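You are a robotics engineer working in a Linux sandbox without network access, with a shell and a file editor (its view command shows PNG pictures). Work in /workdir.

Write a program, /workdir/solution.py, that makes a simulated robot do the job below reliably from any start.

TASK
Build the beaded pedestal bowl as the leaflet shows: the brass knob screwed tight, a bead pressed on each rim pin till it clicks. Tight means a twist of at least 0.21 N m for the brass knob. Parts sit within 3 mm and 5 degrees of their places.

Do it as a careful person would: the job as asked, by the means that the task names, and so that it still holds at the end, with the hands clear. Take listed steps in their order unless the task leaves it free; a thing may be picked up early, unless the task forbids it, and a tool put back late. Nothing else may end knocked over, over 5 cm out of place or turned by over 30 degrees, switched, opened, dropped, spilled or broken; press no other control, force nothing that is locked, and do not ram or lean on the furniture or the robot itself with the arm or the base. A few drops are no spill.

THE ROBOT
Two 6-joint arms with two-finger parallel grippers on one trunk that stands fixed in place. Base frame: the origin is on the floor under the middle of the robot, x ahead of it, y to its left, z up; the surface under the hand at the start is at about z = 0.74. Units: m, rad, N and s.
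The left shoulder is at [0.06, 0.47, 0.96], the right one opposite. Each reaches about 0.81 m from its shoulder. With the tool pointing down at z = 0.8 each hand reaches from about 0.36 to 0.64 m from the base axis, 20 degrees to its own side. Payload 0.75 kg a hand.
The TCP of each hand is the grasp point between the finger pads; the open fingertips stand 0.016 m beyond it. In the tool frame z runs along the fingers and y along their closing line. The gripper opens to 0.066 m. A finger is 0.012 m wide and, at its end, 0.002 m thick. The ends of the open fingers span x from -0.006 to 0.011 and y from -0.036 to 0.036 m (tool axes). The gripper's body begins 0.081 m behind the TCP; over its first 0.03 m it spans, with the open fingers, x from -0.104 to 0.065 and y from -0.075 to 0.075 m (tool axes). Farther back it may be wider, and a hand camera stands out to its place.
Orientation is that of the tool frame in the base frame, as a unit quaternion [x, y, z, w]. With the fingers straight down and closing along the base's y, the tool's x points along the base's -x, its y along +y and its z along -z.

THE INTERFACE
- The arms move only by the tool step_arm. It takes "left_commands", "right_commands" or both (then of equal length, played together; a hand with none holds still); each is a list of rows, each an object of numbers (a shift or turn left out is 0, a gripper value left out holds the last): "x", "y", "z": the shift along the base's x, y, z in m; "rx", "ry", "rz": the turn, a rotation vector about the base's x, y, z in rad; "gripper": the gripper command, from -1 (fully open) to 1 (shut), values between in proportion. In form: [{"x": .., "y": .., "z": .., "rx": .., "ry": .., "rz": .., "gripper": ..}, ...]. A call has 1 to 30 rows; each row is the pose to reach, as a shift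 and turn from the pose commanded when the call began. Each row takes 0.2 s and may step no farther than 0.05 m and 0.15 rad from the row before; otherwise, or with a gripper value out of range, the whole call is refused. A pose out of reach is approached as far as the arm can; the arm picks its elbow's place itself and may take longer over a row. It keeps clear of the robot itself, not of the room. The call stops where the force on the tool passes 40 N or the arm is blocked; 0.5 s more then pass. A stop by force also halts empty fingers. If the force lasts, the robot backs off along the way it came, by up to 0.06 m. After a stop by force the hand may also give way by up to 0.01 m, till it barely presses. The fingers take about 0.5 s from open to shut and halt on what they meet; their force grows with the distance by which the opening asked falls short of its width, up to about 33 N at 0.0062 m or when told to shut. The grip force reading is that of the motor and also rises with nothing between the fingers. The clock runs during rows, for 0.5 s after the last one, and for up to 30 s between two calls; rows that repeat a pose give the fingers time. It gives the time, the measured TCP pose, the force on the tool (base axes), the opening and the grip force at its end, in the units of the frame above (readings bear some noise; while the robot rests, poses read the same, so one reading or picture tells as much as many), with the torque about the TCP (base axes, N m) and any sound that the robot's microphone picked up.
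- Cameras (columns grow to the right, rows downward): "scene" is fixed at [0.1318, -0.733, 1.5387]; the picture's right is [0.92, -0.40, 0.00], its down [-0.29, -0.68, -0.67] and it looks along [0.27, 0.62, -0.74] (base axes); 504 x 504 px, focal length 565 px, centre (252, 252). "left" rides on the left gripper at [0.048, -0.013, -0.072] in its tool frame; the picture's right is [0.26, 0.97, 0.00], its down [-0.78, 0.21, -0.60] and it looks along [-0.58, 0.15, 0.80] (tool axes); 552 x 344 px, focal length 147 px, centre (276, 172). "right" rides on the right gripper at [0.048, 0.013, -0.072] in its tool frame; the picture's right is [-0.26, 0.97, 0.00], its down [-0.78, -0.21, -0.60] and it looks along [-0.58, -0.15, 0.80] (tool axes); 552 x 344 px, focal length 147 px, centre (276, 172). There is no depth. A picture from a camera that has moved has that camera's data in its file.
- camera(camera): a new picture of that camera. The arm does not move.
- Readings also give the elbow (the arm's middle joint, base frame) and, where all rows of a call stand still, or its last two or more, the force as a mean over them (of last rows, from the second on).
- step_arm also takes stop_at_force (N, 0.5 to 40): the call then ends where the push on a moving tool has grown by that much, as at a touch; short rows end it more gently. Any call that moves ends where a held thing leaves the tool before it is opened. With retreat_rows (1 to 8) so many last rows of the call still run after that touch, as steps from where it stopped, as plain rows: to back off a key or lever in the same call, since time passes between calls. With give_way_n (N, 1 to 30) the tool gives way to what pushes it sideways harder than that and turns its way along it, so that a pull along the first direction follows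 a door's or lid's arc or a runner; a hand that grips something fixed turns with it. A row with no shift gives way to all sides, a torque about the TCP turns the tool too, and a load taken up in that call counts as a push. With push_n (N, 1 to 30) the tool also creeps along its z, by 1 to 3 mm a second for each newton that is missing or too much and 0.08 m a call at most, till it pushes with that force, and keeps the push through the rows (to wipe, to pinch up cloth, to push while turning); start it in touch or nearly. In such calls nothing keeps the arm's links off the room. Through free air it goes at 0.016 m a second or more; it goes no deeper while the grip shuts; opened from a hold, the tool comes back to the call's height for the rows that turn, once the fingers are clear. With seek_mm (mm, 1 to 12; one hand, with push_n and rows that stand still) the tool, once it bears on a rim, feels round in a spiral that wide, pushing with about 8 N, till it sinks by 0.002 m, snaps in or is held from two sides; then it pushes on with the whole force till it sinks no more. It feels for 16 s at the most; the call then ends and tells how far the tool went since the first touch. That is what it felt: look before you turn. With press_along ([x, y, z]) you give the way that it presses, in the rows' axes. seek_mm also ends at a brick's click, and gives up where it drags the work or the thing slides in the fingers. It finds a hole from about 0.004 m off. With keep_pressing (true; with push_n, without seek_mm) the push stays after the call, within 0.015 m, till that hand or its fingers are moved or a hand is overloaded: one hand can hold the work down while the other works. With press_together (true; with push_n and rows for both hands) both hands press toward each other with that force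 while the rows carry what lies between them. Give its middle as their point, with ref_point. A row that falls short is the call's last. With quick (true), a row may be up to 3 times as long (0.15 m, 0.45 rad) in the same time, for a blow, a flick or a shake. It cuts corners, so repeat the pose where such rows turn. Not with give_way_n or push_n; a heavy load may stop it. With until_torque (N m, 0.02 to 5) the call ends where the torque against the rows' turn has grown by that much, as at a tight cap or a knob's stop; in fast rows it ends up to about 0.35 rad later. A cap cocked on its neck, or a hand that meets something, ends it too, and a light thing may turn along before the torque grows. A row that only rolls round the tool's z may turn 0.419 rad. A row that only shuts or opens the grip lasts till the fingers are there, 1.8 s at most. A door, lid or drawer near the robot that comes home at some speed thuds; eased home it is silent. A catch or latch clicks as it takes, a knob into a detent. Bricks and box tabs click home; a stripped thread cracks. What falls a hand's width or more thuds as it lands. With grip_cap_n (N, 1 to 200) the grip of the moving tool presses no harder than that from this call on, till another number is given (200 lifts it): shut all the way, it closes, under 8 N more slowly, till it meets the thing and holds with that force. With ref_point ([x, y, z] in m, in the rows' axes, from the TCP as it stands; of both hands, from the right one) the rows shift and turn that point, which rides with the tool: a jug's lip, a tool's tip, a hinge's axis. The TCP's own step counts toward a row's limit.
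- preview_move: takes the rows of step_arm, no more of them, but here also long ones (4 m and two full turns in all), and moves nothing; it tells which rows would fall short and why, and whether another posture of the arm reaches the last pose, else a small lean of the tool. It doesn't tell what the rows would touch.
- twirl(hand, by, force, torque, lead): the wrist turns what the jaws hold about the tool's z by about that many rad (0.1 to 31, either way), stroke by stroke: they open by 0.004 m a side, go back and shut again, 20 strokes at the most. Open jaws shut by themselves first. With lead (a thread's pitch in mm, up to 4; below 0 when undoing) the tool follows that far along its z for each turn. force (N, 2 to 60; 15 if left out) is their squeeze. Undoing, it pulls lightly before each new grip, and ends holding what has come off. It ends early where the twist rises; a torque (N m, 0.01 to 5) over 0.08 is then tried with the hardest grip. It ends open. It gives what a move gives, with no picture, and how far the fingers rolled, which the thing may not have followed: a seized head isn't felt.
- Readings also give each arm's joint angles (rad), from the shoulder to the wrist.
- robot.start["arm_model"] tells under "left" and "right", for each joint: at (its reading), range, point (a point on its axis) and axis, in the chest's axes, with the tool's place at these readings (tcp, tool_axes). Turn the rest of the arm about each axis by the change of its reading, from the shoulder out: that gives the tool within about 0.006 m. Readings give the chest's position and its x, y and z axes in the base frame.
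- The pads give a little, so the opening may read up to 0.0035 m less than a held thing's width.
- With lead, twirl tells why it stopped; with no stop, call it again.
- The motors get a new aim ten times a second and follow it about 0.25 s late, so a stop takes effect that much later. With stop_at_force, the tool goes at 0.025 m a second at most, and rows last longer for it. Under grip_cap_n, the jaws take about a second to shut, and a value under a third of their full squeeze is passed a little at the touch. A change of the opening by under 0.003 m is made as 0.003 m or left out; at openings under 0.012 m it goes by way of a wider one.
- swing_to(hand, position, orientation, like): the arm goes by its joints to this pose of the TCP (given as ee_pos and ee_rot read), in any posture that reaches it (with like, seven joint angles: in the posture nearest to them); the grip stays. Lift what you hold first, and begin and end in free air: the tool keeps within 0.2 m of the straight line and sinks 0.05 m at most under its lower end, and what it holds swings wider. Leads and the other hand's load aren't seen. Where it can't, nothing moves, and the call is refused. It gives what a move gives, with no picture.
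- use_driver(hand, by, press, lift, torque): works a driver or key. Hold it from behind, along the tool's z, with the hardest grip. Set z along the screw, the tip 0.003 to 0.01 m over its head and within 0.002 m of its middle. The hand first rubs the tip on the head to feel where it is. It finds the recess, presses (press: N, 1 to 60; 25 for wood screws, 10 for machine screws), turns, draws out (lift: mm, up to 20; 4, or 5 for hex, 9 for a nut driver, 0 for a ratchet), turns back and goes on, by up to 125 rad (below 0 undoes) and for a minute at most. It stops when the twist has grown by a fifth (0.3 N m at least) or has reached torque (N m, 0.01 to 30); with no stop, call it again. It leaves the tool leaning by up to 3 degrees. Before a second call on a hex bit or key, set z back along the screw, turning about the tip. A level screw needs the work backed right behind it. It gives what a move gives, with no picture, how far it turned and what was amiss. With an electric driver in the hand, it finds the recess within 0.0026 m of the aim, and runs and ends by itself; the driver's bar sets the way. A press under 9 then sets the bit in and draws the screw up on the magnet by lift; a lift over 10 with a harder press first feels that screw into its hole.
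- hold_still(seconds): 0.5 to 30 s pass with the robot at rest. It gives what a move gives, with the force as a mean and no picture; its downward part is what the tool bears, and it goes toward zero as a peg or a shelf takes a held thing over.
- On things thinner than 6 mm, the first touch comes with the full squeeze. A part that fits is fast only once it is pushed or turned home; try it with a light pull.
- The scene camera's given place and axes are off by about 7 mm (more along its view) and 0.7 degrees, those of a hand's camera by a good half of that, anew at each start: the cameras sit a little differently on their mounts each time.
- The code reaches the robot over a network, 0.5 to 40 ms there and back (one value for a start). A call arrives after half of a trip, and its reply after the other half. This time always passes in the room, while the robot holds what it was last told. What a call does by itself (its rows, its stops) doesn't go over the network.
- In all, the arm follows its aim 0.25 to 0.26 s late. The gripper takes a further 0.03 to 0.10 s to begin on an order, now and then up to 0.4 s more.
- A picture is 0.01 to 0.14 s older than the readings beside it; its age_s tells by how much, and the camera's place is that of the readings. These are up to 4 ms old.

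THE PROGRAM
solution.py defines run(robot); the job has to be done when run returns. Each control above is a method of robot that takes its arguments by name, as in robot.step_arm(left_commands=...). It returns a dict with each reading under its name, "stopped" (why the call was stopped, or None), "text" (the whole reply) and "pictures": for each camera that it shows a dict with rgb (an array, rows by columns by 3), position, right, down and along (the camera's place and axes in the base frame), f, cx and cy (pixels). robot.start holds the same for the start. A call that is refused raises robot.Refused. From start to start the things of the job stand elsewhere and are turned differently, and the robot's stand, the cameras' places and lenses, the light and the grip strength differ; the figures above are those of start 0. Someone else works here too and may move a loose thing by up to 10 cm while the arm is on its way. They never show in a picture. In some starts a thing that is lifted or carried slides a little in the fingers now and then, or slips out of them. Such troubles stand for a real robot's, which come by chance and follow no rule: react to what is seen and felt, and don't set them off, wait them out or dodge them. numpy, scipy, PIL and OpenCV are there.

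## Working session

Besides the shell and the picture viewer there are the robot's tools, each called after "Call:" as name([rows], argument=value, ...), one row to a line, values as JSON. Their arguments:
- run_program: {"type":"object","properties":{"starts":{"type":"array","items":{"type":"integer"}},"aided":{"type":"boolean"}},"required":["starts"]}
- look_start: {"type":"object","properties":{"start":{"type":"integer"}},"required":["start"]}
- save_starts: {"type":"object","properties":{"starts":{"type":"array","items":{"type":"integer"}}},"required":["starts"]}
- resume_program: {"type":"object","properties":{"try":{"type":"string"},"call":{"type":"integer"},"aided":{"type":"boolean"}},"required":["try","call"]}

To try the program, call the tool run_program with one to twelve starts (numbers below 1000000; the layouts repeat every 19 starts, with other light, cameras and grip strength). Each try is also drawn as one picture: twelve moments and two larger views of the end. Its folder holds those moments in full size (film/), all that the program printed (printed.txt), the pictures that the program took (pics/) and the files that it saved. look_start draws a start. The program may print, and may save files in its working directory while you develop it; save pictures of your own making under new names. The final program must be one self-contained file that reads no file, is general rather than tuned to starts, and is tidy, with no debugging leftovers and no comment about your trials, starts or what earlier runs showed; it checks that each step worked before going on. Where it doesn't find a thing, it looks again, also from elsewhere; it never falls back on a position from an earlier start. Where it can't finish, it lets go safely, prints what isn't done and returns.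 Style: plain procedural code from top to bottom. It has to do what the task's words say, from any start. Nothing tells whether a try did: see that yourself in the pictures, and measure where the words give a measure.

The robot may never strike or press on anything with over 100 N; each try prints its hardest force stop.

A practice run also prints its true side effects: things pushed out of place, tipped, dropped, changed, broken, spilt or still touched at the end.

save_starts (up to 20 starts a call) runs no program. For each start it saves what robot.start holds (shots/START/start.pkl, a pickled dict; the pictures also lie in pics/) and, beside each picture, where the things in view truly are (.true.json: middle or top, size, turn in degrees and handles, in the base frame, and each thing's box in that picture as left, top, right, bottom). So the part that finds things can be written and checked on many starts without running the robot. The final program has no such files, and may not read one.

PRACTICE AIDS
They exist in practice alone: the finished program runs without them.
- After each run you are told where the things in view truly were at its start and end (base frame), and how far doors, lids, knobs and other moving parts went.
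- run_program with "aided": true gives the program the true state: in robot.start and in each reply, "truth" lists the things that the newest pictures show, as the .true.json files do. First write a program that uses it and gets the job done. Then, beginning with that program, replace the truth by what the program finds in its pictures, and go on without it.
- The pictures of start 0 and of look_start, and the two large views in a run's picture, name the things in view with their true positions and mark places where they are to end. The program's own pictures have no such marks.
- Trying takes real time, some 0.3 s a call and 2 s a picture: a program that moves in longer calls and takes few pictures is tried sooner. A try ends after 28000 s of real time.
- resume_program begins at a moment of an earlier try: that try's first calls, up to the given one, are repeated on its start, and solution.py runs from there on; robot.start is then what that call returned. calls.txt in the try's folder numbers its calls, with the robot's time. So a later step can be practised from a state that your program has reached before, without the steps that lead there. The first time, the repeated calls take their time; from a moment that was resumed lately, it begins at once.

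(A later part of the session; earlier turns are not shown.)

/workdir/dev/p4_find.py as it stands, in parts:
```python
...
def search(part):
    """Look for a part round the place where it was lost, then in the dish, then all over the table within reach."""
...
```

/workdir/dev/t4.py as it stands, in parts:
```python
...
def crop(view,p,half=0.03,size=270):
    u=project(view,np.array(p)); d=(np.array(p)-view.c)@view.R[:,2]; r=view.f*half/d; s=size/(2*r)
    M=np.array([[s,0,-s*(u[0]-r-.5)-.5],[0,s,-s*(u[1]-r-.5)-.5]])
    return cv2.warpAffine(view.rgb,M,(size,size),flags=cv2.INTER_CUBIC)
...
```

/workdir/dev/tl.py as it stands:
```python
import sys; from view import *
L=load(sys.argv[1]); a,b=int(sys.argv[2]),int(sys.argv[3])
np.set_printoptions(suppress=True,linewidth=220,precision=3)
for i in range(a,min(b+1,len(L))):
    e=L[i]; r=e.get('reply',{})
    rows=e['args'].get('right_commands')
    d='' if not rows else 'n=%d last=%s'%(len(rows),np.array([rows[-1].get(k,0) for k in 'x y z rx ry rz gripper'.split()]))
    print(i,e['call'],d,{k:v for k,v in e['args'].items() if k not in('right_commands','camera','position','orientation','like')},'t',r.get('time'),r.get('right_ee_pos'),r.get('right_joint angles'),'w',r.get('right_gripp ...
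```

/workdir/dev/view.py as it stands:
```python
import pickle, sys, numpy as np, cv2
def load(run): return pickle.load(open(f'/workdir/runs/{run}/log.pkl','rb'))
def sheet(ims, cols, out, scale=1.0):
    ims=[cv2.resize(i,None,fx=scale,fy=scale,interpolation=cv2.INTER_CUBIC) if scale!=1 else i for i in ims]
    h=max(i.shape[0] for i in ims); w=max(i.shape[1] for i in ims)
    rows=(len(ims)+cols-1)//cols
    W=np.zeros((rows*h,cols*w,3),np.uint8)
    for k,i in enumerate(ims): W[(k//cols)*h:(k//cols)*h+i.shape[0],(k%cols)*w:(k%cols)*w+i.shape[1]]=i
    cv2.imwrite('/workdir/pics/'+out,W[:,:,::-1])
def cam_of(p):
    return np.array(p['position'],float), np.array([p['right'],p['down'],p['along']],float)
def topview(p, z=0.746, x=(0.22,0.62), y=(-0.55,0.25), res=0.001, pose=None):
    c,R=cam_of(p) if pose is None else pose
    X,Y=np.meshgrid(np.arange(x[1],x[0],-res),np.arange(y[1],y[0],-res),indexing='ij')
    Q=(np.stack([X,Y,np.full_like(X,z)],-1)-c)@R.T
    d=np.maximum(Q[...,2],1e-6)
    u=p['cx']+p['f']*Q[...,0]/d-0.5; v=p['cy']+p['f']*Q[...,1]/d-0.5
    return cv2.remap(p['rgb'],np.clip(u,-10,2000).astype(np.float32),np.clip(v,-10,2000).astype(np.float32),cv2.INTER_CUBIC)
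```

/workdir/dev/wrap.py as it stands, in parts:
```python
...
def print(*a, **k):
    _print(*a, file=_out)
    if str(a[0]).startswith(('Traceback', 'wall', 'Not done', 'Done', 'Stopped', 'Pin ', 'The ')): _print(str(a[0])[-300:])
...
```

```bash
cd /workdir; for s in 31 32 38 39 40 41; do echo == $s; grep -vE "^(see_held|settle|thread_on|see_stack|let_go|stroke|slide_down)" runs/040_start$s/trace.txt | cut -c1-190 | tail -n 32; done
```

```text
== 31
take_stock plinth[50  0  0] foot[-85 125   0] collar[-100   30    0] dish[ 50 255   0] knob[-100  -50    0] bead[ -20 -296   10] bead[ -90 -297   10] bead[ -20 -140   10] bead[ -20 -244   10
CHECKPOINT stock call 25
plan_grip knob lean [-0. -0.] yaw -177 #25
confirm knob True p [-99.8 -49.7  -0. ] tilt [0. 0.] sw -0.28 out 0.96 ring nan pins nan n 69 #27
confirm knob True p [-99.9 -49.8  -0. ] tilt [0. 0.] sw -0.34 out 1.00 ring nan pins nan n 72 #29
INJ moved knob (-0.035, -0.035, 0.0)
plan_grip foot lean [-0.  0.] yaw 60 #43
confirm foot True p [-84.8 125.1  -0. ] tilt [0. 0.] sw -0.33 out 1.00 ring 1.00 pins nan n 87 #45
confirm foot True p [-84.9 125.   -0.1] tilt [ 0. -0.] sw -0.40 out 1.00 ring 1.00 pins nan n 83 #47
plan_grip collar lean [ 0. -0.] yaw 56 #63
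confirm collar True p [-99.8  30.1  -0. ] tilt [-0. -0.] sw -0.09 out 1.00 ring 1.00 pins nan n 88 #66
confirm collar True p [-99.8  30.2  -0. ] tilt [-0. -0.] sw -0.01 out 0.93 ring 0.56 pins nan n 71 #68
plan_grip dish lean [32. -8.] yaw -15 #91
confirm dish True p [ 50.3 255.2  -0.4] tilt [0. 0.] sw -0.50 out 0.96 ring 0.78 pins 1.00 n 112 #94
confirm dish True p [ 50.3 255.3  -0.3] tilt [0. 0.] sw -0.38 out 0.94 ring 0.95 pins 0.93 n 87 #96
CHECKPOINT dish call 118
plan_grip knob lean [-0. -0.] yaw 168 #118
confirm knob False p [-100.4  -47.5    0. ] tilt [-0.  0.] sw -0.10 out 0.36 ring nan pins nan n 26 #122
places_round knob [-100.  -50.    0.] -> [[-35, -36, 0]] #132
fit_any_way 3 views centre [-34.6 -36.   11.6] axis [0.   0.02 1.  ] sw -0.25 out 0.89 ring nan pins nan n 191 #141
search [('knob', array([-34.6, -36. ,  11. ]), array([0., 0., 1.]))] #141
plan_grip knob None #141
plan_grip knob None #141
Stopped: there is no way to grip the knob.
Not done: knob, bead 1, bead 4, bead 7, bead 10, bead 2, bead 3, bead 5, bead 6, bead 8, bead 9, bead 11, bead 12
wall 230 cpu 27
== 32
fit_any_way 3 views centre [-168.7 -219.1    7.7] axis [0.97 0.22 0.06] sw -0.59 out 0.97 ring nan pins nan n 170 #556
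search [('knob', array([-168.7, -219.1,    7.7]), array([0.97, 0.22, 0.06]))] #556
plan_grip knob None #556
plan_grip knob lean [-6. 26.] yaw 13 #556
confirm knob False p [-179.8 -221.4    7.1] tilt [55.8 12.7] sw -0.93 out 1.00 ring nan pins nan n 43 #559
places_round knob [-179. -222.    0.] -> [[-174, -220, -6]] #570
fit_any_way 3 views centre [-168.8 -218.9    8. ] axis [0.96 0.28 0.03] sw -0.68 out 0.94 ring nan pins nan n 151 #582
search [('knob', array([-168.8, -218.9,    8. ]), array([0.96, 0.28, 0.03]))] #582
plan_grip knob None #582
plan_grip knob lean [-8. 26.] yaw 17 #582
confirm knob False p [-179.3 -222.2    7.7] tilt [54.9 16.3] sw -0.75 out 0.90 ring nan pins nan n 38 #585
places_round knob [-179. -222.    0.] -> [[-174, -220, -6]] #596
fit_any_way 3 views centre [-168.7 -219.     7.6] axis [0.97 0.23 0.08] sw -0.60 out 0.95 ring nan pins nan n 167 #608
search [('knob', array([-168.7, -219. ,    7.6]), array([0.97, 0.23, 0.08]))] #608
plan_grip knob None #608
plan_grip knob lean [-6. 26.] yaw 13 #608
confirm knob False p [-179.6 -221.4    6.7] tilt [55.6 13.1] sw -0.90 out 0.92 ring nan pins nan n 44 #611
places_round knob [-179. -222.    0.] -> [[-174, -220, -6]] #622
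fit_any_way 3 views centre [-168.8 -219.     8.1] axis [0.97 0.24 0.06] sw -0.66 out 0.96 ring nan pins nan n 168 #634
search [('knob', array([-168.8, -219. ,    8.1]), array([0.97, 0.24, 0.06]))] #634
plan_grip knob None #634
plan_grip knob lean [-6. 26.] yaw 14 #634
confirm knob False p [-179.6 -221.5    7.4] tilt [55.6 13.6] sw -0.91 out 1.00 ring nan pins nan n 48 #637
places_round knob [-179. -222.    0.] -> [[-174, -220, -6]] #648
fit_any_way 3 views centre [-168.8 -219.1    7.6] axis [0.97 0.23 0.06] sw -0.60 out 0.97 ring nan pins nan n 166 #660
search [('knob', array([-168.8, -219.1,    7.6]), array([0.97, 0.23, 0.06]))] #660
plan_grip knob None #660
plan_grip knob lean [-6. 26.] yaw 13 #660
confirm knob False p [-179.8 -221.5    6.9] tilt [55.7 13.1] sw -0.88 out 1.00 ring nan pins nan n 47 #663
Stopped: the knob could not be picked up.
Not done: knob, bead 1, bead 4, bead 7, bead 10, bead 2, bead 3, bead 5, bead 6, bead 8, bead 9, bead 11, bead 12
wall 1039 cpu 75
== 38
take_stock plinth[50  0  0] foot[-85 125   0] collar[-100   30    0] dish[ 50 255   0] knob[-100  -50    0] bead[ -20 -296   10] bead[ -20 -244   10] bead[ -90 -192   10] bead[  50 -192   10
CHECKPOINT stock call 25
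plan_grip knob lean [-0. -0.] yaw -177 #25
confirm knob True p [-99.9 -49.7  -0. ] tilt [-0.  0.] sw -0.21 out 0.97 ring nan pins nan n 70 #27
confirm knob True p [-99.9 -49.8  -0. ] tilt [-0.  0.] sw -0.26 out 0.98 ring nan pins nan n 64 #29
INJ moved knob (-0.18, -0.06, -0.006)
plan_grip foot lean [-0.  0.] yaw 60 #42
confirm foot True p [-84.7 125.3  -0. ] tilt [0. 0.] sw -0.23 out 1.00 ring 1.00 pins nan n 86 #44
confirm foot True p [-84.8 125.1  -0.1] tilt [0. 0.] sw -0.35 out 1.00 ring 1.00 pins nan n 81 #46
plan_grip collar lean [ 0. -0.] yaw 56 #67
confirm collar True p [-99.7  30.1  -0. ] tilt [-0. -0.] sw -0.05 out 1.00 ring 1.00 pins nan n 88 #70
confirm collar True p [-99.7  30.1  -0. ] tilt [-0. -0.] sw -0.11 out 1.00 ring 1.00 pins nan n 88 #72
plan_grip dish lean [32. -9.] yaw -15 #94
confirm dish True p [ 50.3 255.3  -0.3] tilt [0. 0.] sw -0.56 out 0.96 ring 0.90 pins 1.00 n 107 #97
confirm dish True p [ 50.3 255.3  -0.3] tilt [0. 0.] sw -0.47 out 0.97 ring 0.77 pins 1.00 n 81 #99
CHECKPOINT dish call 123
plan_grip knob lean [-0. -0.] yaw 169 #123
confirm knob False p [-100.9  -47.3    0. ] tilt [-0.  0.] sw -0.06 out 0.44 ring nan pins nan n 32 #127
places_round knob [-100.  -50.    0.] -> [[-179, -60, -6]] #137
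fit_any_way 3 views centre [-177.5  -58.7    5.4] axis [-0.02  0.03  1.  ] sw -0.29 out 0.97 ring nan pins nan n 208 #146
search [('knob', array([-177.5,  -58.7,    5. ]), array([0., 0., 1.]))] #146
plan_grip knob lean [ 0. -0.] yaw 43 #146
confirm knob False p [-175.2  -57.9   -6. ] tilt [-0. -0.] sw -0.72 out 0.71 ring nan pins nan n 51 #150
places_round knob [-177.  -59.    0.] -> [[-178, -60, -6]] #159
fit_any_way 3 views centre [-177.4  -58.7    5.6] axis [0.   0.03 1.  ] sw -0.28 out 0.93 ring nan pins nan n 199 #170
search [('knob', array([-177.4,  -58.7,    5. ]), array([0., 0., 1.]))] #170
plan_grip knob lean [ 0. -0.] yaw 43 #170
confirm knob True p [-174.6  -57.7   -6. ] tilt [-0. -0.] sw -0.46 out 0.62 ring nan pins nan n 45 #174
confirm knob True p [-175.5  -58.2   -6. ] tilt [-0. -0.] sw -0.64 out 0.58 ring nan pins nan n 42 #176
Stopped: the arm cannot get there.
Not done: knob, bead 1, bead 4, bead 7, bead 10, bead 2, bead 3, bead 5, bead 6, bead 8, bead 9, bead 11, bead 12
wall 260 cpu 18
== 39
take_stock plinth[50  0  0] foot[-85 125   0] collar[-100   30    0] dish[ 50 255   0] knob[-100  -50    0] bead[ -20 -297   10] bead[ -90 -297   10] bead[ -20 -244   10] bead[ -20 -192   10
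CHECKPOINT stock call 25
plan_grip collar lean [ 0. -0.] yaw 55 #25
confirm collar True p [-99.6  30.   -0. ] tilt [-0. -0.] sw -0.13 out 1.00 ring 1.00 pins nan n 88 #27
confirm collar True p [-99.8  30.1  -0.1] tilt [-0. -0.] sw -0.09 out 0.94 ring 0.75 pins nan n 75 #29
   !! None thud, thud tcp [-183.4   20.8  141.2] w 53.8 F [-0.2, -0.9, -4.3]  #40
INJ moved collar (-0.185, 0.02, -0.006)
plan_grip knob lean [0. 0.] yaw -177 #42
confirm knob True p [-99.8 -49.8  -0. ] tilt [ 0. -0.] sw -0.32 out 0.97 ring nan pins nan n 70 #44
confirm knob True p [-99.9 -49.8  -0. ] tilt [0. 0.] sw -0.31 out 1.00 ring nan pins nan n 69 #46
INJ moved knob (-0.04, 0.02, 0.0)
plan_grip foot lean [-0.  0.] yaw 60 #58
confirm foot True p [-84.8 125.3  -0. ] tilt [0. 0.] sw -0.32 out 1.00 ring 1.00 pins nan n 86 #60
confirm foot True p [-84.8 125.1  -0.1] tilt [-0.  0.] sw -0.50 out 1.00 ring 1.00 pins nan n 78 #62
plan_grip collar lean [ 0. -0.] yaw 55 #80
confirm collar False p [-102.3   28.1   -0. ] tilt [-0. -0.] sw -0.04 out 0.24 ring 0.38 pins nan n 23 #83
places_round collar [-100.   30.    0.] -> [[-29, -46, 0]] #92
fit_any_way None #102
places_round collar [ 50. 255.   5.] -> [] #111
places_round collar [-70. -20.   0.] -> [[-35, -36, 0]] #122
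fit_any_way None #132
places_round collar [ 90. -20.   0.] -> [[-34, -42, 0]] #141
places_round collar [-70. 260.   0.] -> [] #148
places_round collar [ 90. 260.   0.] -> [] #155
places_round collar [ -70. -300.    0.] -> [] #165
places_round collar [  90. -300.    0.] -> [] #173
search [] #173
Stopped: the collar was not found.
Not done: collar, dish, knob, bead 1, bead 4, bead 7, bead 10, bead 2, bead 3, bead 5, bead 6, bead 8, bead 9, bead 11, bead 12
wall 211 cpu 19
== 40
take_stock plinth[50  0  0] foot[-85 125   0] collar[-100   30    0] dish[ 50 255   0] knob[-100  -50    0] bead[ -20 -296   10] bead[ -20 -244   10] bead[  51 -296   10] bead[  50 -140   10
CHECKPOINT stock call 25
plan_grip knob lean [-0. -0.] yaw -178 #25
confirm knob True p [-99.9 -49.8  -0. ] tilt [-0.  0.] sw -0.32 out 0.96 ring nan pins nan n 69 #27
confirm knob True p [-100.1  -49.8   -0. ] tilt [-0.  0.] sw -0.22 out 0.96 ring nan pins nan n 69 #29
INJ moved knob (-0.03, -0.07, 0.0)
plan_grip collar lean [0. 0.] yaw 55 #43
confirm collar False p [-100.8   34.3    0. ] tilt [-0. -0.] sw 0.09 out 0.44 ring 0.00 pins nan n 32 #45
places_round collar [-100.   30.    0.] -> [[-128, -28, 0], [-32, -64, 0]] #54
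fit_any_way 3 views centre [-127.4  -27.7   13.1] axis [-0.01 -0.02  1.  ] sw -0.05 out 0.97 ring 0.79 pins nan n 247 #66
search [('collar', array([-127.4,  -27.7,   13. ]), array([0., 0., 1.]))] #66
plan_grip collar lean [ 0. -0.] yaw 128 #66
confirm collar True p [-127.4  -27.3   -0. ] tilt [ 0. -0.] sw -0.10 out 1.00 ring 0.75 pins nan n 84 #69
confirm collar True p [-127.3  -27.6   -0. ] tilt [-0. -0.] sw -0.20 out 1.00 ring 0.94 pins nan n 84 #71
Traceback (most recent call last):
  File "solution.py", line 1538, in run
    _inner_run(SPY)
    ~~~~~~~~~~^^^^^
  File "solution.py", line 1485, in run
    checkpoint('stock')
    ~~~~~~~~~~^^^^^^^^^
  File "solution.py", line 1631, in checkpoint
    was = [t for t in _stock if t[0] is item][0]
          ~~~~~~~~~~~~~~~~~~~~~~~~~~~~~~~~~~~^^^
IndexError: list index out of range

wall 103 cpu 11
== 41
take_stock plinth[50  0  0] foot[-85 125   0] collar[-100   30    0] dish[ 50 255   0] knob[-100  -50    0] bead[ -20 -296   10] bead[  50 -296   10] bead[ -20 -140   10] bead[ -90 -296   10
CHECKPOINT stock call 25
plan_grip foot lean [-0.  0.] yaw 59 #25
confirm foot True p [-84.8 125.2  -0. ] tilt [0. 0.] sw -0.29 out 1.00 ring 1.00 pins nan n 86 #27
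confirm foot True p [-84.9 125.   -0.1] tilt [ 0. -0.] sw -0.37 out 1.00 ring 1.00 pins nan n 82 #29
INJ moved foot (-0.1, 0.21, 0.0)
plan_grip knob lean [-0. -0.] yaw -178 #41
confirm knob True p [-101.8  -53.7   -0. ] tilt [0. 0.] sw -0.27 out 0.96 ring nan pins nan n 69 #43
confirm knob False p [-102.5  -52.4   -0. ] tilt [0. 0.] sw -0.10 out 0.26 ring nan pins nan n 17 #45
places_round knob [-102.  -54.    0.] -> [[-124, -100, 0]] #54
fit_any_way 3 views centre [-123.6 -100.3   11.3] axis [-0.01 -0.    1.  ] sw -0.38 out 0.97 ring nan pins nan n 209 #64
search [('knob', array([-123.6, -100.3,   11. ]), array([0., 0., 1.]))] #64
plan_grip knob lean [ 0. -0.] yaw 134 #64
confirm knob True p [-123.6 -100.3   -0. ] tilt [0. 0.] sw -0.25 out 0.92 ring nan pins nan n 66 #67
confirm knob True p [-123.7 -100.2   -0. ] tilt [-0. -0.] sw -0.32 out 0.99 ring nan pins nan n 66 #69
Traceback (most recent call last):
  File "solution.py", line 1538, in run
    _inner_run(SPY)
    ~~~~~~~~~~^^^^^
  File "solution.py", line 1485, in run
    checkpoint('stock')
    ~~~~~~~~~~^^^^^^^^^
  File "solution.py", line 1631, in checkpoint
    was = [t for t in _stock if t[0] is item][0]
          ~~~~~~~~~~~~~~~~~~~~~~~~~~~~~~~~~~~^^^
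IndexError: list index out of range

wall 105 cpu 12
```

View /workdir/runs/040_start32/film.png

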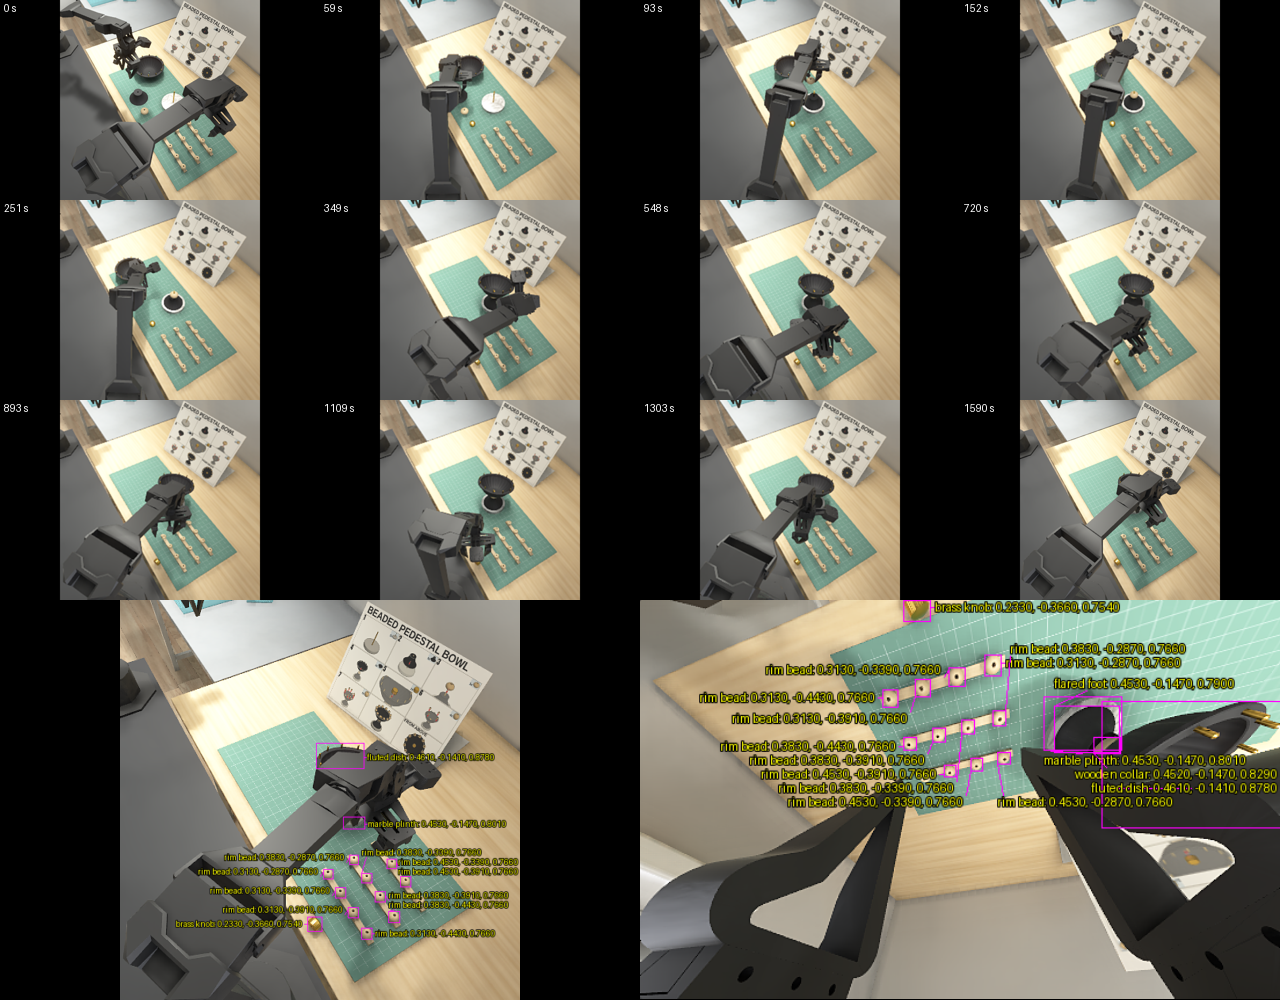

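```bash
cd /workdir/dev && python tl.py 040_start38 174 190 | cut -c1-260; grep -vE "^(stroke)" ../runs/040_start38/trace.txt | tail -n 12 | cut -c1-200; python - <<'E'
from view import *
import re
L=load('040_start38')
for i in range(174,len(L)):
    t=L[i].get('reply',{}).get('text','')
    m=re.search(r'out of reach[^\n]*',t)
    if m: print(i,m.group(0)[:200])
E
echo; grep -hE "^search \[\(" ../runs/03[0-1]_*/trace.txt ../runs/038_*/trace.txt | cut -c1-120; ls ../runs/040_start32/film
```

```text
174 camera  {} t None None None w None F None   
175 step_arm n=4 last=[ 0.007  0.006 -0.039  0.013 -0.005 -0.001  0.   ] {} t 296.5 [0.2269, -0.1995, 0.793] [1.021, 0.271, 0.0, 2.231, -0.01, 0.639, 0.234] w 0.0429 F [0.5, 1.6, 3.7]   
176 camera  {} t None None None w None F None   
177 step_arm n=6 last=[-0.001 -0.004 -0.036 -0.029  0.009  0.014  0.   ] {} t 297.2 [0.2268, -0.1997, 0.7929] [1.021, 0.271, 0.0, 2.231, -0.01, 0.639, 0.234] w 0.0429 F [0.5, 0.9, 4.5]   
178 step_arm n=6 last=[ 0.004  0.003 -0.036  0.006 -0.016  0.021  0.   ] {} t 298.0 [0.2268, -0.1998, 0.7928] [1.021, 0.271, 0.0, 2.231, -0.01, 0.639, 0.234] w 0.0429 F [0.5, 1.4, 3.3]   
179 step_arm n=6 last=[ 0.004  0.004 -0.036  0.007 -0.016  0.021  0.   ] {} t 298.7 [0.2267, -0.1999, 0.7927] [1.021, 0.271, 0.0, 2.231, -0.01, 0.637, 0.234] w 0.0429 F [0.9, 0.3, 3.5]   
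180 step_arm n=6 last=[ 0.004  0.004 -0.035  0.007 -0.015  0.022  0.   ] {} t 299.4 [0.2267, -0.2, 0.7926] [1.021, 0.271, 0.0, 2.231, -0.01, 0.637, 0.234] w 0.0429 F [-0.1, 2.1, 2.9]   
181 step_arm n=6 last=[ 0.004  0.004 -0.035  0.008 -0.015  0.022  0.   ] {} t 300.2 [0.2266, -0.2003, 0.7926] [1.021, 0.271, 0.0, 2.232, -0.01, 0.637, 0.234] w 0.0429 F [-1.1, 0.7, 2.4]   
182 step_arm n=6 last=[ 0.003  0.004 -0.035  0.01  -0.015  0.023  0.   ] {} t 300.9 [0.2266, -0.2005, 0.7925] [1.021, 0.271, 0.0, 2.232, -0.01, 0.637, 0.234] w 0.0429 F [-0.5, 0.4, 2.3]   
183 step_arm n=6 last=[ 0.003  0.005 -0.035  0.012 -0.014  0.023  0.   ] {} t 301.6 [0.2266, -0.2006, 0.7924] [1.021, 0.271, 0.0, 2.232, -0.01, 0.637, 0.234] w 0.0429 F [-0.7, 0.6, 2.9]   
184 step_arm n=1 last=[0. 0. 0. 0. 0. 0. 1.] {} t 302.5 [0.2267, -0.2006, 0.7923] [1.021, 0.272, 0.0, 2.232, -0.012, 0.635, 0.234] w 0.0 F [0.1, 0.3, 2.3]   
185 step_arm n=1 last=[ 0.     0.     0.     0.     0.     0.    -0.297] {} t 303.5 [0.2264, -0.2013, 0.7918] [1.021, 0.274, 0.0, 2.232, -0.012, 0.639, 0.234] w 0.0429 F [-1.5, -2.0, 2.2]   
186 step_arm n=6 last=[ 0.009  0.001  0.169  0.036 -0.056 -0.024  0.   ] {} t 305.4 [0.2344, -0.2037, 0.9525] [1.012, -0.089, 0.0, 2.042, -0.037, 1.152, 0.257] w 0.0429 F [-0.6, -1.0, -2.8]   
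187 swing_to  {'hand': 'right'} t 306.4 [0.2676, -0.1613, 0.9695] [1.014, -0.089, 0.0, 2.012, -0.082, 0.927, 0.246] w 0.0429 F [-0.8, -2.1, -1.7]   
188 step_arm n=29 last=[ 0.044 -0.019 -0.108 -0.234 -0.296  2.303 -1.   ] {} t 312.8 [0.3157, -0.1783, 0.8693] [0.777, 0.248, 0.0, 1.925, 0.18, 0.935, -2.478] w 0.0658 F [1.1, 0.8, 2.3]   
189 step_arm n=6 last=[ 0.058  0.016  0.1    0.154 -0.251 -0.017  0.   ] {} t 314.5 [0.368, -0.1619, 0.9517] [0.745, 0.131, 0.0, 1.805, 0.113, 0.918, -2.477] w 0.0658 F [0.1, 0.2, -4.7]   
plan_grip knob lean [ 0. -0.] yaw 43 #146
confirm knob False p [-175.2  -57.9   -6. ] tilt [-0. -0.] sw -0.72 out 0.71 ring nan pins nan n 51 #150
places_round knob [-177.  -59.    0.] -> [[-178, -60, -6]] #159
fit_any_way 3 views centre [-177.4  -58.7    5.6] axis [0.   0.03 1.  ] sw -0.28 out 0.93 ring nan pins nan n 199 #170
search [('knob', array([-177.4,  -58.7,    5. ]), array([0., 0., 1.]))] #170
plan_grip knob lean [ 0. -0.] yaw 43 #170
confirm knob True p [-174.6  -57.7   -6. ] tilt [-0. -0.] sw -0.46 out 0.62 ring nan pins nan n 45 #174
confirm knob True p [-175.5  -58.2   -6. ] tilt [-0. -0.] sw -0.64 out 0.58 ring nan pins nan n 42 #176
settle miss [-2.   0.6 31.2] step [ 99.3 -14.4 -86.6] tcp [-176.   -56.2   46.2] w 42.9 F [-0.7, 0.6, 2.9]  #183
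Stopped: the arm cannot get there.
Not done: knob, bead 1, bead 4, bead 7, bead 10, bead 2, bead 3, bead 5, bead 6, bead 8, bead 9, bead 11, bead 12
wall 260 cpu 18
175 out of reach, approached as far as the arm can: row 2 (row 2: the arm would meet the robot's body; short by 0.011 m and 0.0 rad)
177 out of reach, approached as far as the arm can: row 1 (row 1: the arm would meet the robot's body; short by 0.037 m and 0.052 rad)
178 out of reach, approached as far as the arm can: row 1 (row 1: the arm would meet the robot's body; short by 0.037 m and 0.017 rad)
179 out of reach, approached as far as the arm can: row 1 (row 1: the arm would meet the robot's body; short by 0.036 m and 0.0 rad)
180 out of reach, approached as far as the arm can: row 1 (row 1: the arm would meet the robot's body; short by 0.034 m and 0.017 rad)
181 out of reach, approached as far as the arm can: row 1 (row 1: the arm would meet the robot's body; short by 0.035 m and 0.017 rad)
182 out of reach, approached as far as the arm can: row 1 (row 1: the arm would meet the robot's body; short by 0.036 m and 0.017 rad)
183 out of reach, approached as far as the arm can: row 1 (row 1: the arm would meet the robot's body; short by 0.037 m and 0.017 rad)

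search [('knob', array([-119.9,   32.6,   11.3]), array([-0.02,  0.01,  1.  ]))] #127
search [('dish', array([-40.7, 252.1,  54.8]), array([-0.,  0.,  1.]))] #89
search [('foot', array([-10.1, 112.4,  44.8]), array([0., 0., 1.]))] #46
search [('bead', array([ 51.2,  24.6, 111.9]), array([-0.83,  0.27,  0.49]))] #578
search [('bead', array([-110.5,   88.7,   11.2]), array([ 0.78, -0.35,  0.51]))] #618
search [('bead', array([-111.7,   86.3,   11.3]), array([ 0.1 , -0.52,  0.85]))] #653
search [('bead', array([-73.1, 151.4,  10.2]), array([0.03, 0.01, 1.  ]))] #687
search [('bead', array([-115.8,   84.4,   11. ]), array([ 0.39, -0.88, -0.28]))] #765
search [('bead', array([-109.5,   86.6,   11.3]), array([-0.34, -0.94,  0.07]))] #803
search [('bead', array([-108.2,   83.7,   11.2]), array([ 0.28, -0.82,  0.51]))] #840
search [('bead', array([-112.1,   78.4,   11.4]), array([ 0.41, -0.79,  0.45]))] #875
search [('bead', array([-115.7,   88.5,   11.4]), array([-0.8 , -0.56,  0.22]))] #910
search [('bead', array([-110.8,  144. ,   10.3]), array([-0.02,  0.02,  1.  ]))] #949
00_0s.png
01_59s.png
02_93s.png
03_152s.png
04_251s.png
05_349s.png
06_548s.png
07_720s.png
08_893s.png
09_1109s.png
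10_1303s.png
11_1590s.png
```

```bash
cd /workdir && grep -vE "^(settle|let_go|stroke)" runs/040_start32/trace.txt | cut -c1-170 | sed -n 24,75p
```

```text
see_held True held [ 1.9 -0.3 22.2] tilt [-0.9 -0.6] last sw 0.22 out 0.99 ring 1.00 pins nan n 87 #75
thread_on True hole [-1.2 -1.1 -9.4] tcp [ 50.4   1.3 123.7] w 38.0 F [2.5, 0.9, 4.5]  #77
see_held True held [ 1.4 -0.2 20.9] tilt [-2.4 -3.2] last sw 0.38 out 0.96 ring 0.56 pins nan n 78 #80
slide_down_rod True collar off [0.2 0.6 4.5] #81
plan_grip dish lean [32. -9.] yaw -15 #81
confirm dish True p [ 50.3 255.2  -0.4] tilt [0. 0.] sw -0.52 out 0.96 ring 0.84 pins 1.00 n 106 #84
confirm dish True p [ 50.4 255.4  -0.3] tilt [0. 0.] sw -0.30 out 1.00 ring 0.90 pins 0.85 n 79 #86
see_held True held [-0.9 36.1 77. ] tilt [0.  3.2] last sw 0.04 out 0.47 ring 0.15 pins 0.33 n 15 #92
INJ drop dish tcp base [0.4216, 0.0136, 0.878]
   !! injected slip None tcp [ 22.1 155.6 130. ] w 0.0 F [5.0, 6.4, -2.9] STOP #94
The dish slipped out of the fingers.
fell_into_place False [ 41. 225.  84.] #95
places_round dish [ 41. 225.   0.] -> [[46, 245, 0]] #103
fit_any_way 3 views centre [ 44.7 245.2  55.4] axis [0.01 0.03 1.  ] sw -0.32 out 0.91 ring 0.72 pins 0.57 n 491 #110
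search [('dish', array([ 44.7, 245.2,  55. ]), array([0., 0., 1.]))] #110
plan_grip dish lean [32. -8.] yaw -14 #110
confirm dish True p [ 44.6 244.6  -0.3] tilt [0. 0.] sw -0.29 out 0.89 ring 0.89 pins 1.00 n 99 #112
confirm dish True p [ 44.5 244.6  -0.3] tilt [0. 0.] sw -0.42 out 0.94 ring 0.79 pins 0.85 n 73 #114
see_held True held [-0.9 36.3 77.6] tilt [0.1 3.2] last sw -0.00 out 0.44 ring 0.15 pins 0.33 n 15 #121
see_held True held [-0.6 37.6 80.5] tilt [-0.5 -0.9] last sw -0.04 out 0.35 ring 0.17 pins 0.12 n 14 #124
see_stack True yaw 0.0 p [50.4  0.5 -0. ] tilt [-0. -0.] sw -0.27 out 1.00 ring nan pins nan n 61 #124
see_held True held [-0.8 38.3 82.3] tilt [ 0.5 -0.2] last sw -0.02 out 0.43 ring 0.00 pins 0.00 n 9 #126
see_held True held [-0.8 38.3 82.4] tilt [-0.1 -0.2] last sw -0.27 out 0.19 ring 0.26 pins 0.00 n 15 #128
thread_on True hole [-0.6 -1.3 -6.5] tcp [ 27.6 -74.9 152.4] w 6.7 F [-4.3, -3.6, 5.4]  #137
see_held True held [-0.3 44.2 84.1] tilt [-2.  -5.2] last sw -0.27 out 0.33 ring 0.16 pins 0.00 n 14 #140
slide_down_rod False dish off [ -5.8 244.4 -95.5] #141
plan_rest tcp [-33. 221.  50.] lean [33.  8.] tilt 5 #141
places_round dish [-50. 302.   0.] -> [[-48, 289, 0]] #153
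fit_any_way 3 views centre [-48.2 289.6  54.7] axis [0.   0.01 1.  ] sw -0.24 out 0.94 ring 0.90 pins 0.00 n 466 #159
search [('dish', array([-48.2, 289.6,  55. ]), array([0., 0., 1.]))] #159
plan_grip dish lean [33. -2.] yaw -4 #159
confirm dish True p [-48.3 289.9  -0.3] tilt [-0.  0.] sw -0.28 out 0.98 ring 0.96 pins 0.00 n 90 #161
confirm dish True p [-48.3 289.9  -0.3] tilt [-0.  0.] sw -0.04 out 0.91 ring 0.86 pins 0.00 n 66 #163
see_held True held [-1.2 34.4 77.4] tilt [-1.4  2.6] last sw 0.06 out 0.45 ring 0.29 pins 0.00 n 19 #173
see_held True held [-1.1 34.5 77.6] tilt [0.1 0. ] last sw 0.07 out 0.42 ring 0.16 pins 0.00 n 14 #176
see_stack True yaw 0.0 p [50.3  0.5 -0. ] tilt [-0. -0.] sw -0.27 out 1.00 ring nan pins nan n 67 #176
see_held True held [-1.2 34.4 77.6] tilt [0.  0.1] last sw 0.07 out 0.21 ring 0.17 pins 0.00 n 10 #178
see_held True held [-1.2 34.5 77.8] tilt [ 0.2 -0.4] last sw 0.06 out 0.19 ring 0.17 pins 0.00 n 10 #180
thread_on True hole [-1.7 -0.2 -6.9] tcp [ 28.9 -69.6 148.9] w 6.7 F [0.2, 0.8, 1.2]  #184
see_held True held [-2.  35.  78.1] tilt [-1.4 -0.1] last sw 0.05 out 0.15 ring 0.16 pins 0.00 n 9 #187
slide_down_rod True dish off [1.1 1.7 3.7] #188
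CHECKPOINT dish call 188
plan_grip knob lean [-0. -0.] yaw 170 #188
confirm knob True p [-99.9 -49.8  -0. ] tilt [0. 0.] sw -0.26 out 0.92 ring nan pins nan n 66 #192
confirm knob True p [-100.   -49.7   -0. ] tilt [0. 0.] sw -0.20 out 1.00 ring nan pins nan n 72 #194
see_held True held [ 1.7 -0.1 21.2] tilt [-0.6 -0.2] last sw -0.16 out 0.99 ring nan pins nan n 71 #200
INJ drop knob tcp base [0.4278, -0.1814, 0.959]
   !! injected slip None tcp [ 25.8 -40.8 213.5] w 0.0 F [-4.1, -1.4, -0.7] STOP #203
The knob slipped out of the fingers.
fell_into_place False [ 28. -41. 192.] #204
places_round knob [ 28. -41.   0.] -> [] #214
places_round knob [ 50.   0. 100.] -> [] #221
```

```bash
cd /workdir && cat dev/lv.py; python dev/lv.py 040_start32 124,126,128,140,176,187,192,194,200 3 && python - <<'E'
from PIL import Image
import glob
fs=sorted(glob.glob('/workdir/runs/040_start32/film/*.png'))[4:12]
ims=[Image.open(f) for f in fs]; print(ims[0].size)
W=Image.new('RGB',(4*400,2*400))
for i,im in enumerate(ims):
    s=im.size[0]/504
    W.paste(im.crop((int(190*s),int(130*s),int(390*s),int(330*s))).resize((400,400),Image.LANCZOS),(i%4*400,i//4*400))
W.save('/workdir/pics/b.png')
E
```

```text
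import sys; from view import *
def pics(run,cam=None,lo=0,hi=10**9):
    L=load(run); return [(i,p) for i,e in enumerate(L) if e['call']=='camera' and lo<=i<=hi for c,p in e['reply']['pictures'].items() if cam in (None,c)]
def lab(i,im):
    im=im.copy(); cv2.putText(im,str(i),(4,16),0,0.6,(255,0,0),2); return im
if __name__=='__main__':
    run=sys.argv[1]; want=[int(a) for a in sys.argv[2].split(',')]; P=pics(run)
    sel=[min(P,key=lambda x:abs(x[0]-w)) for w in want]
    g=float(sys.argv[4]) if len(sys.argv)>4 else 1.3
    def prep(p):
        im=p['rgb']
        if im.shape[0]==504: im=cv2.resize(im[80:394],(552,344))
        return (255*(im/255.)**(1/g)).astype(np.uint8)
    sheet([lab(i,prep(p)) for i,p in sel],int(sys.argv[3]) if len(sys.argv)>3 else 3,'a.png')
(640, 400)
```

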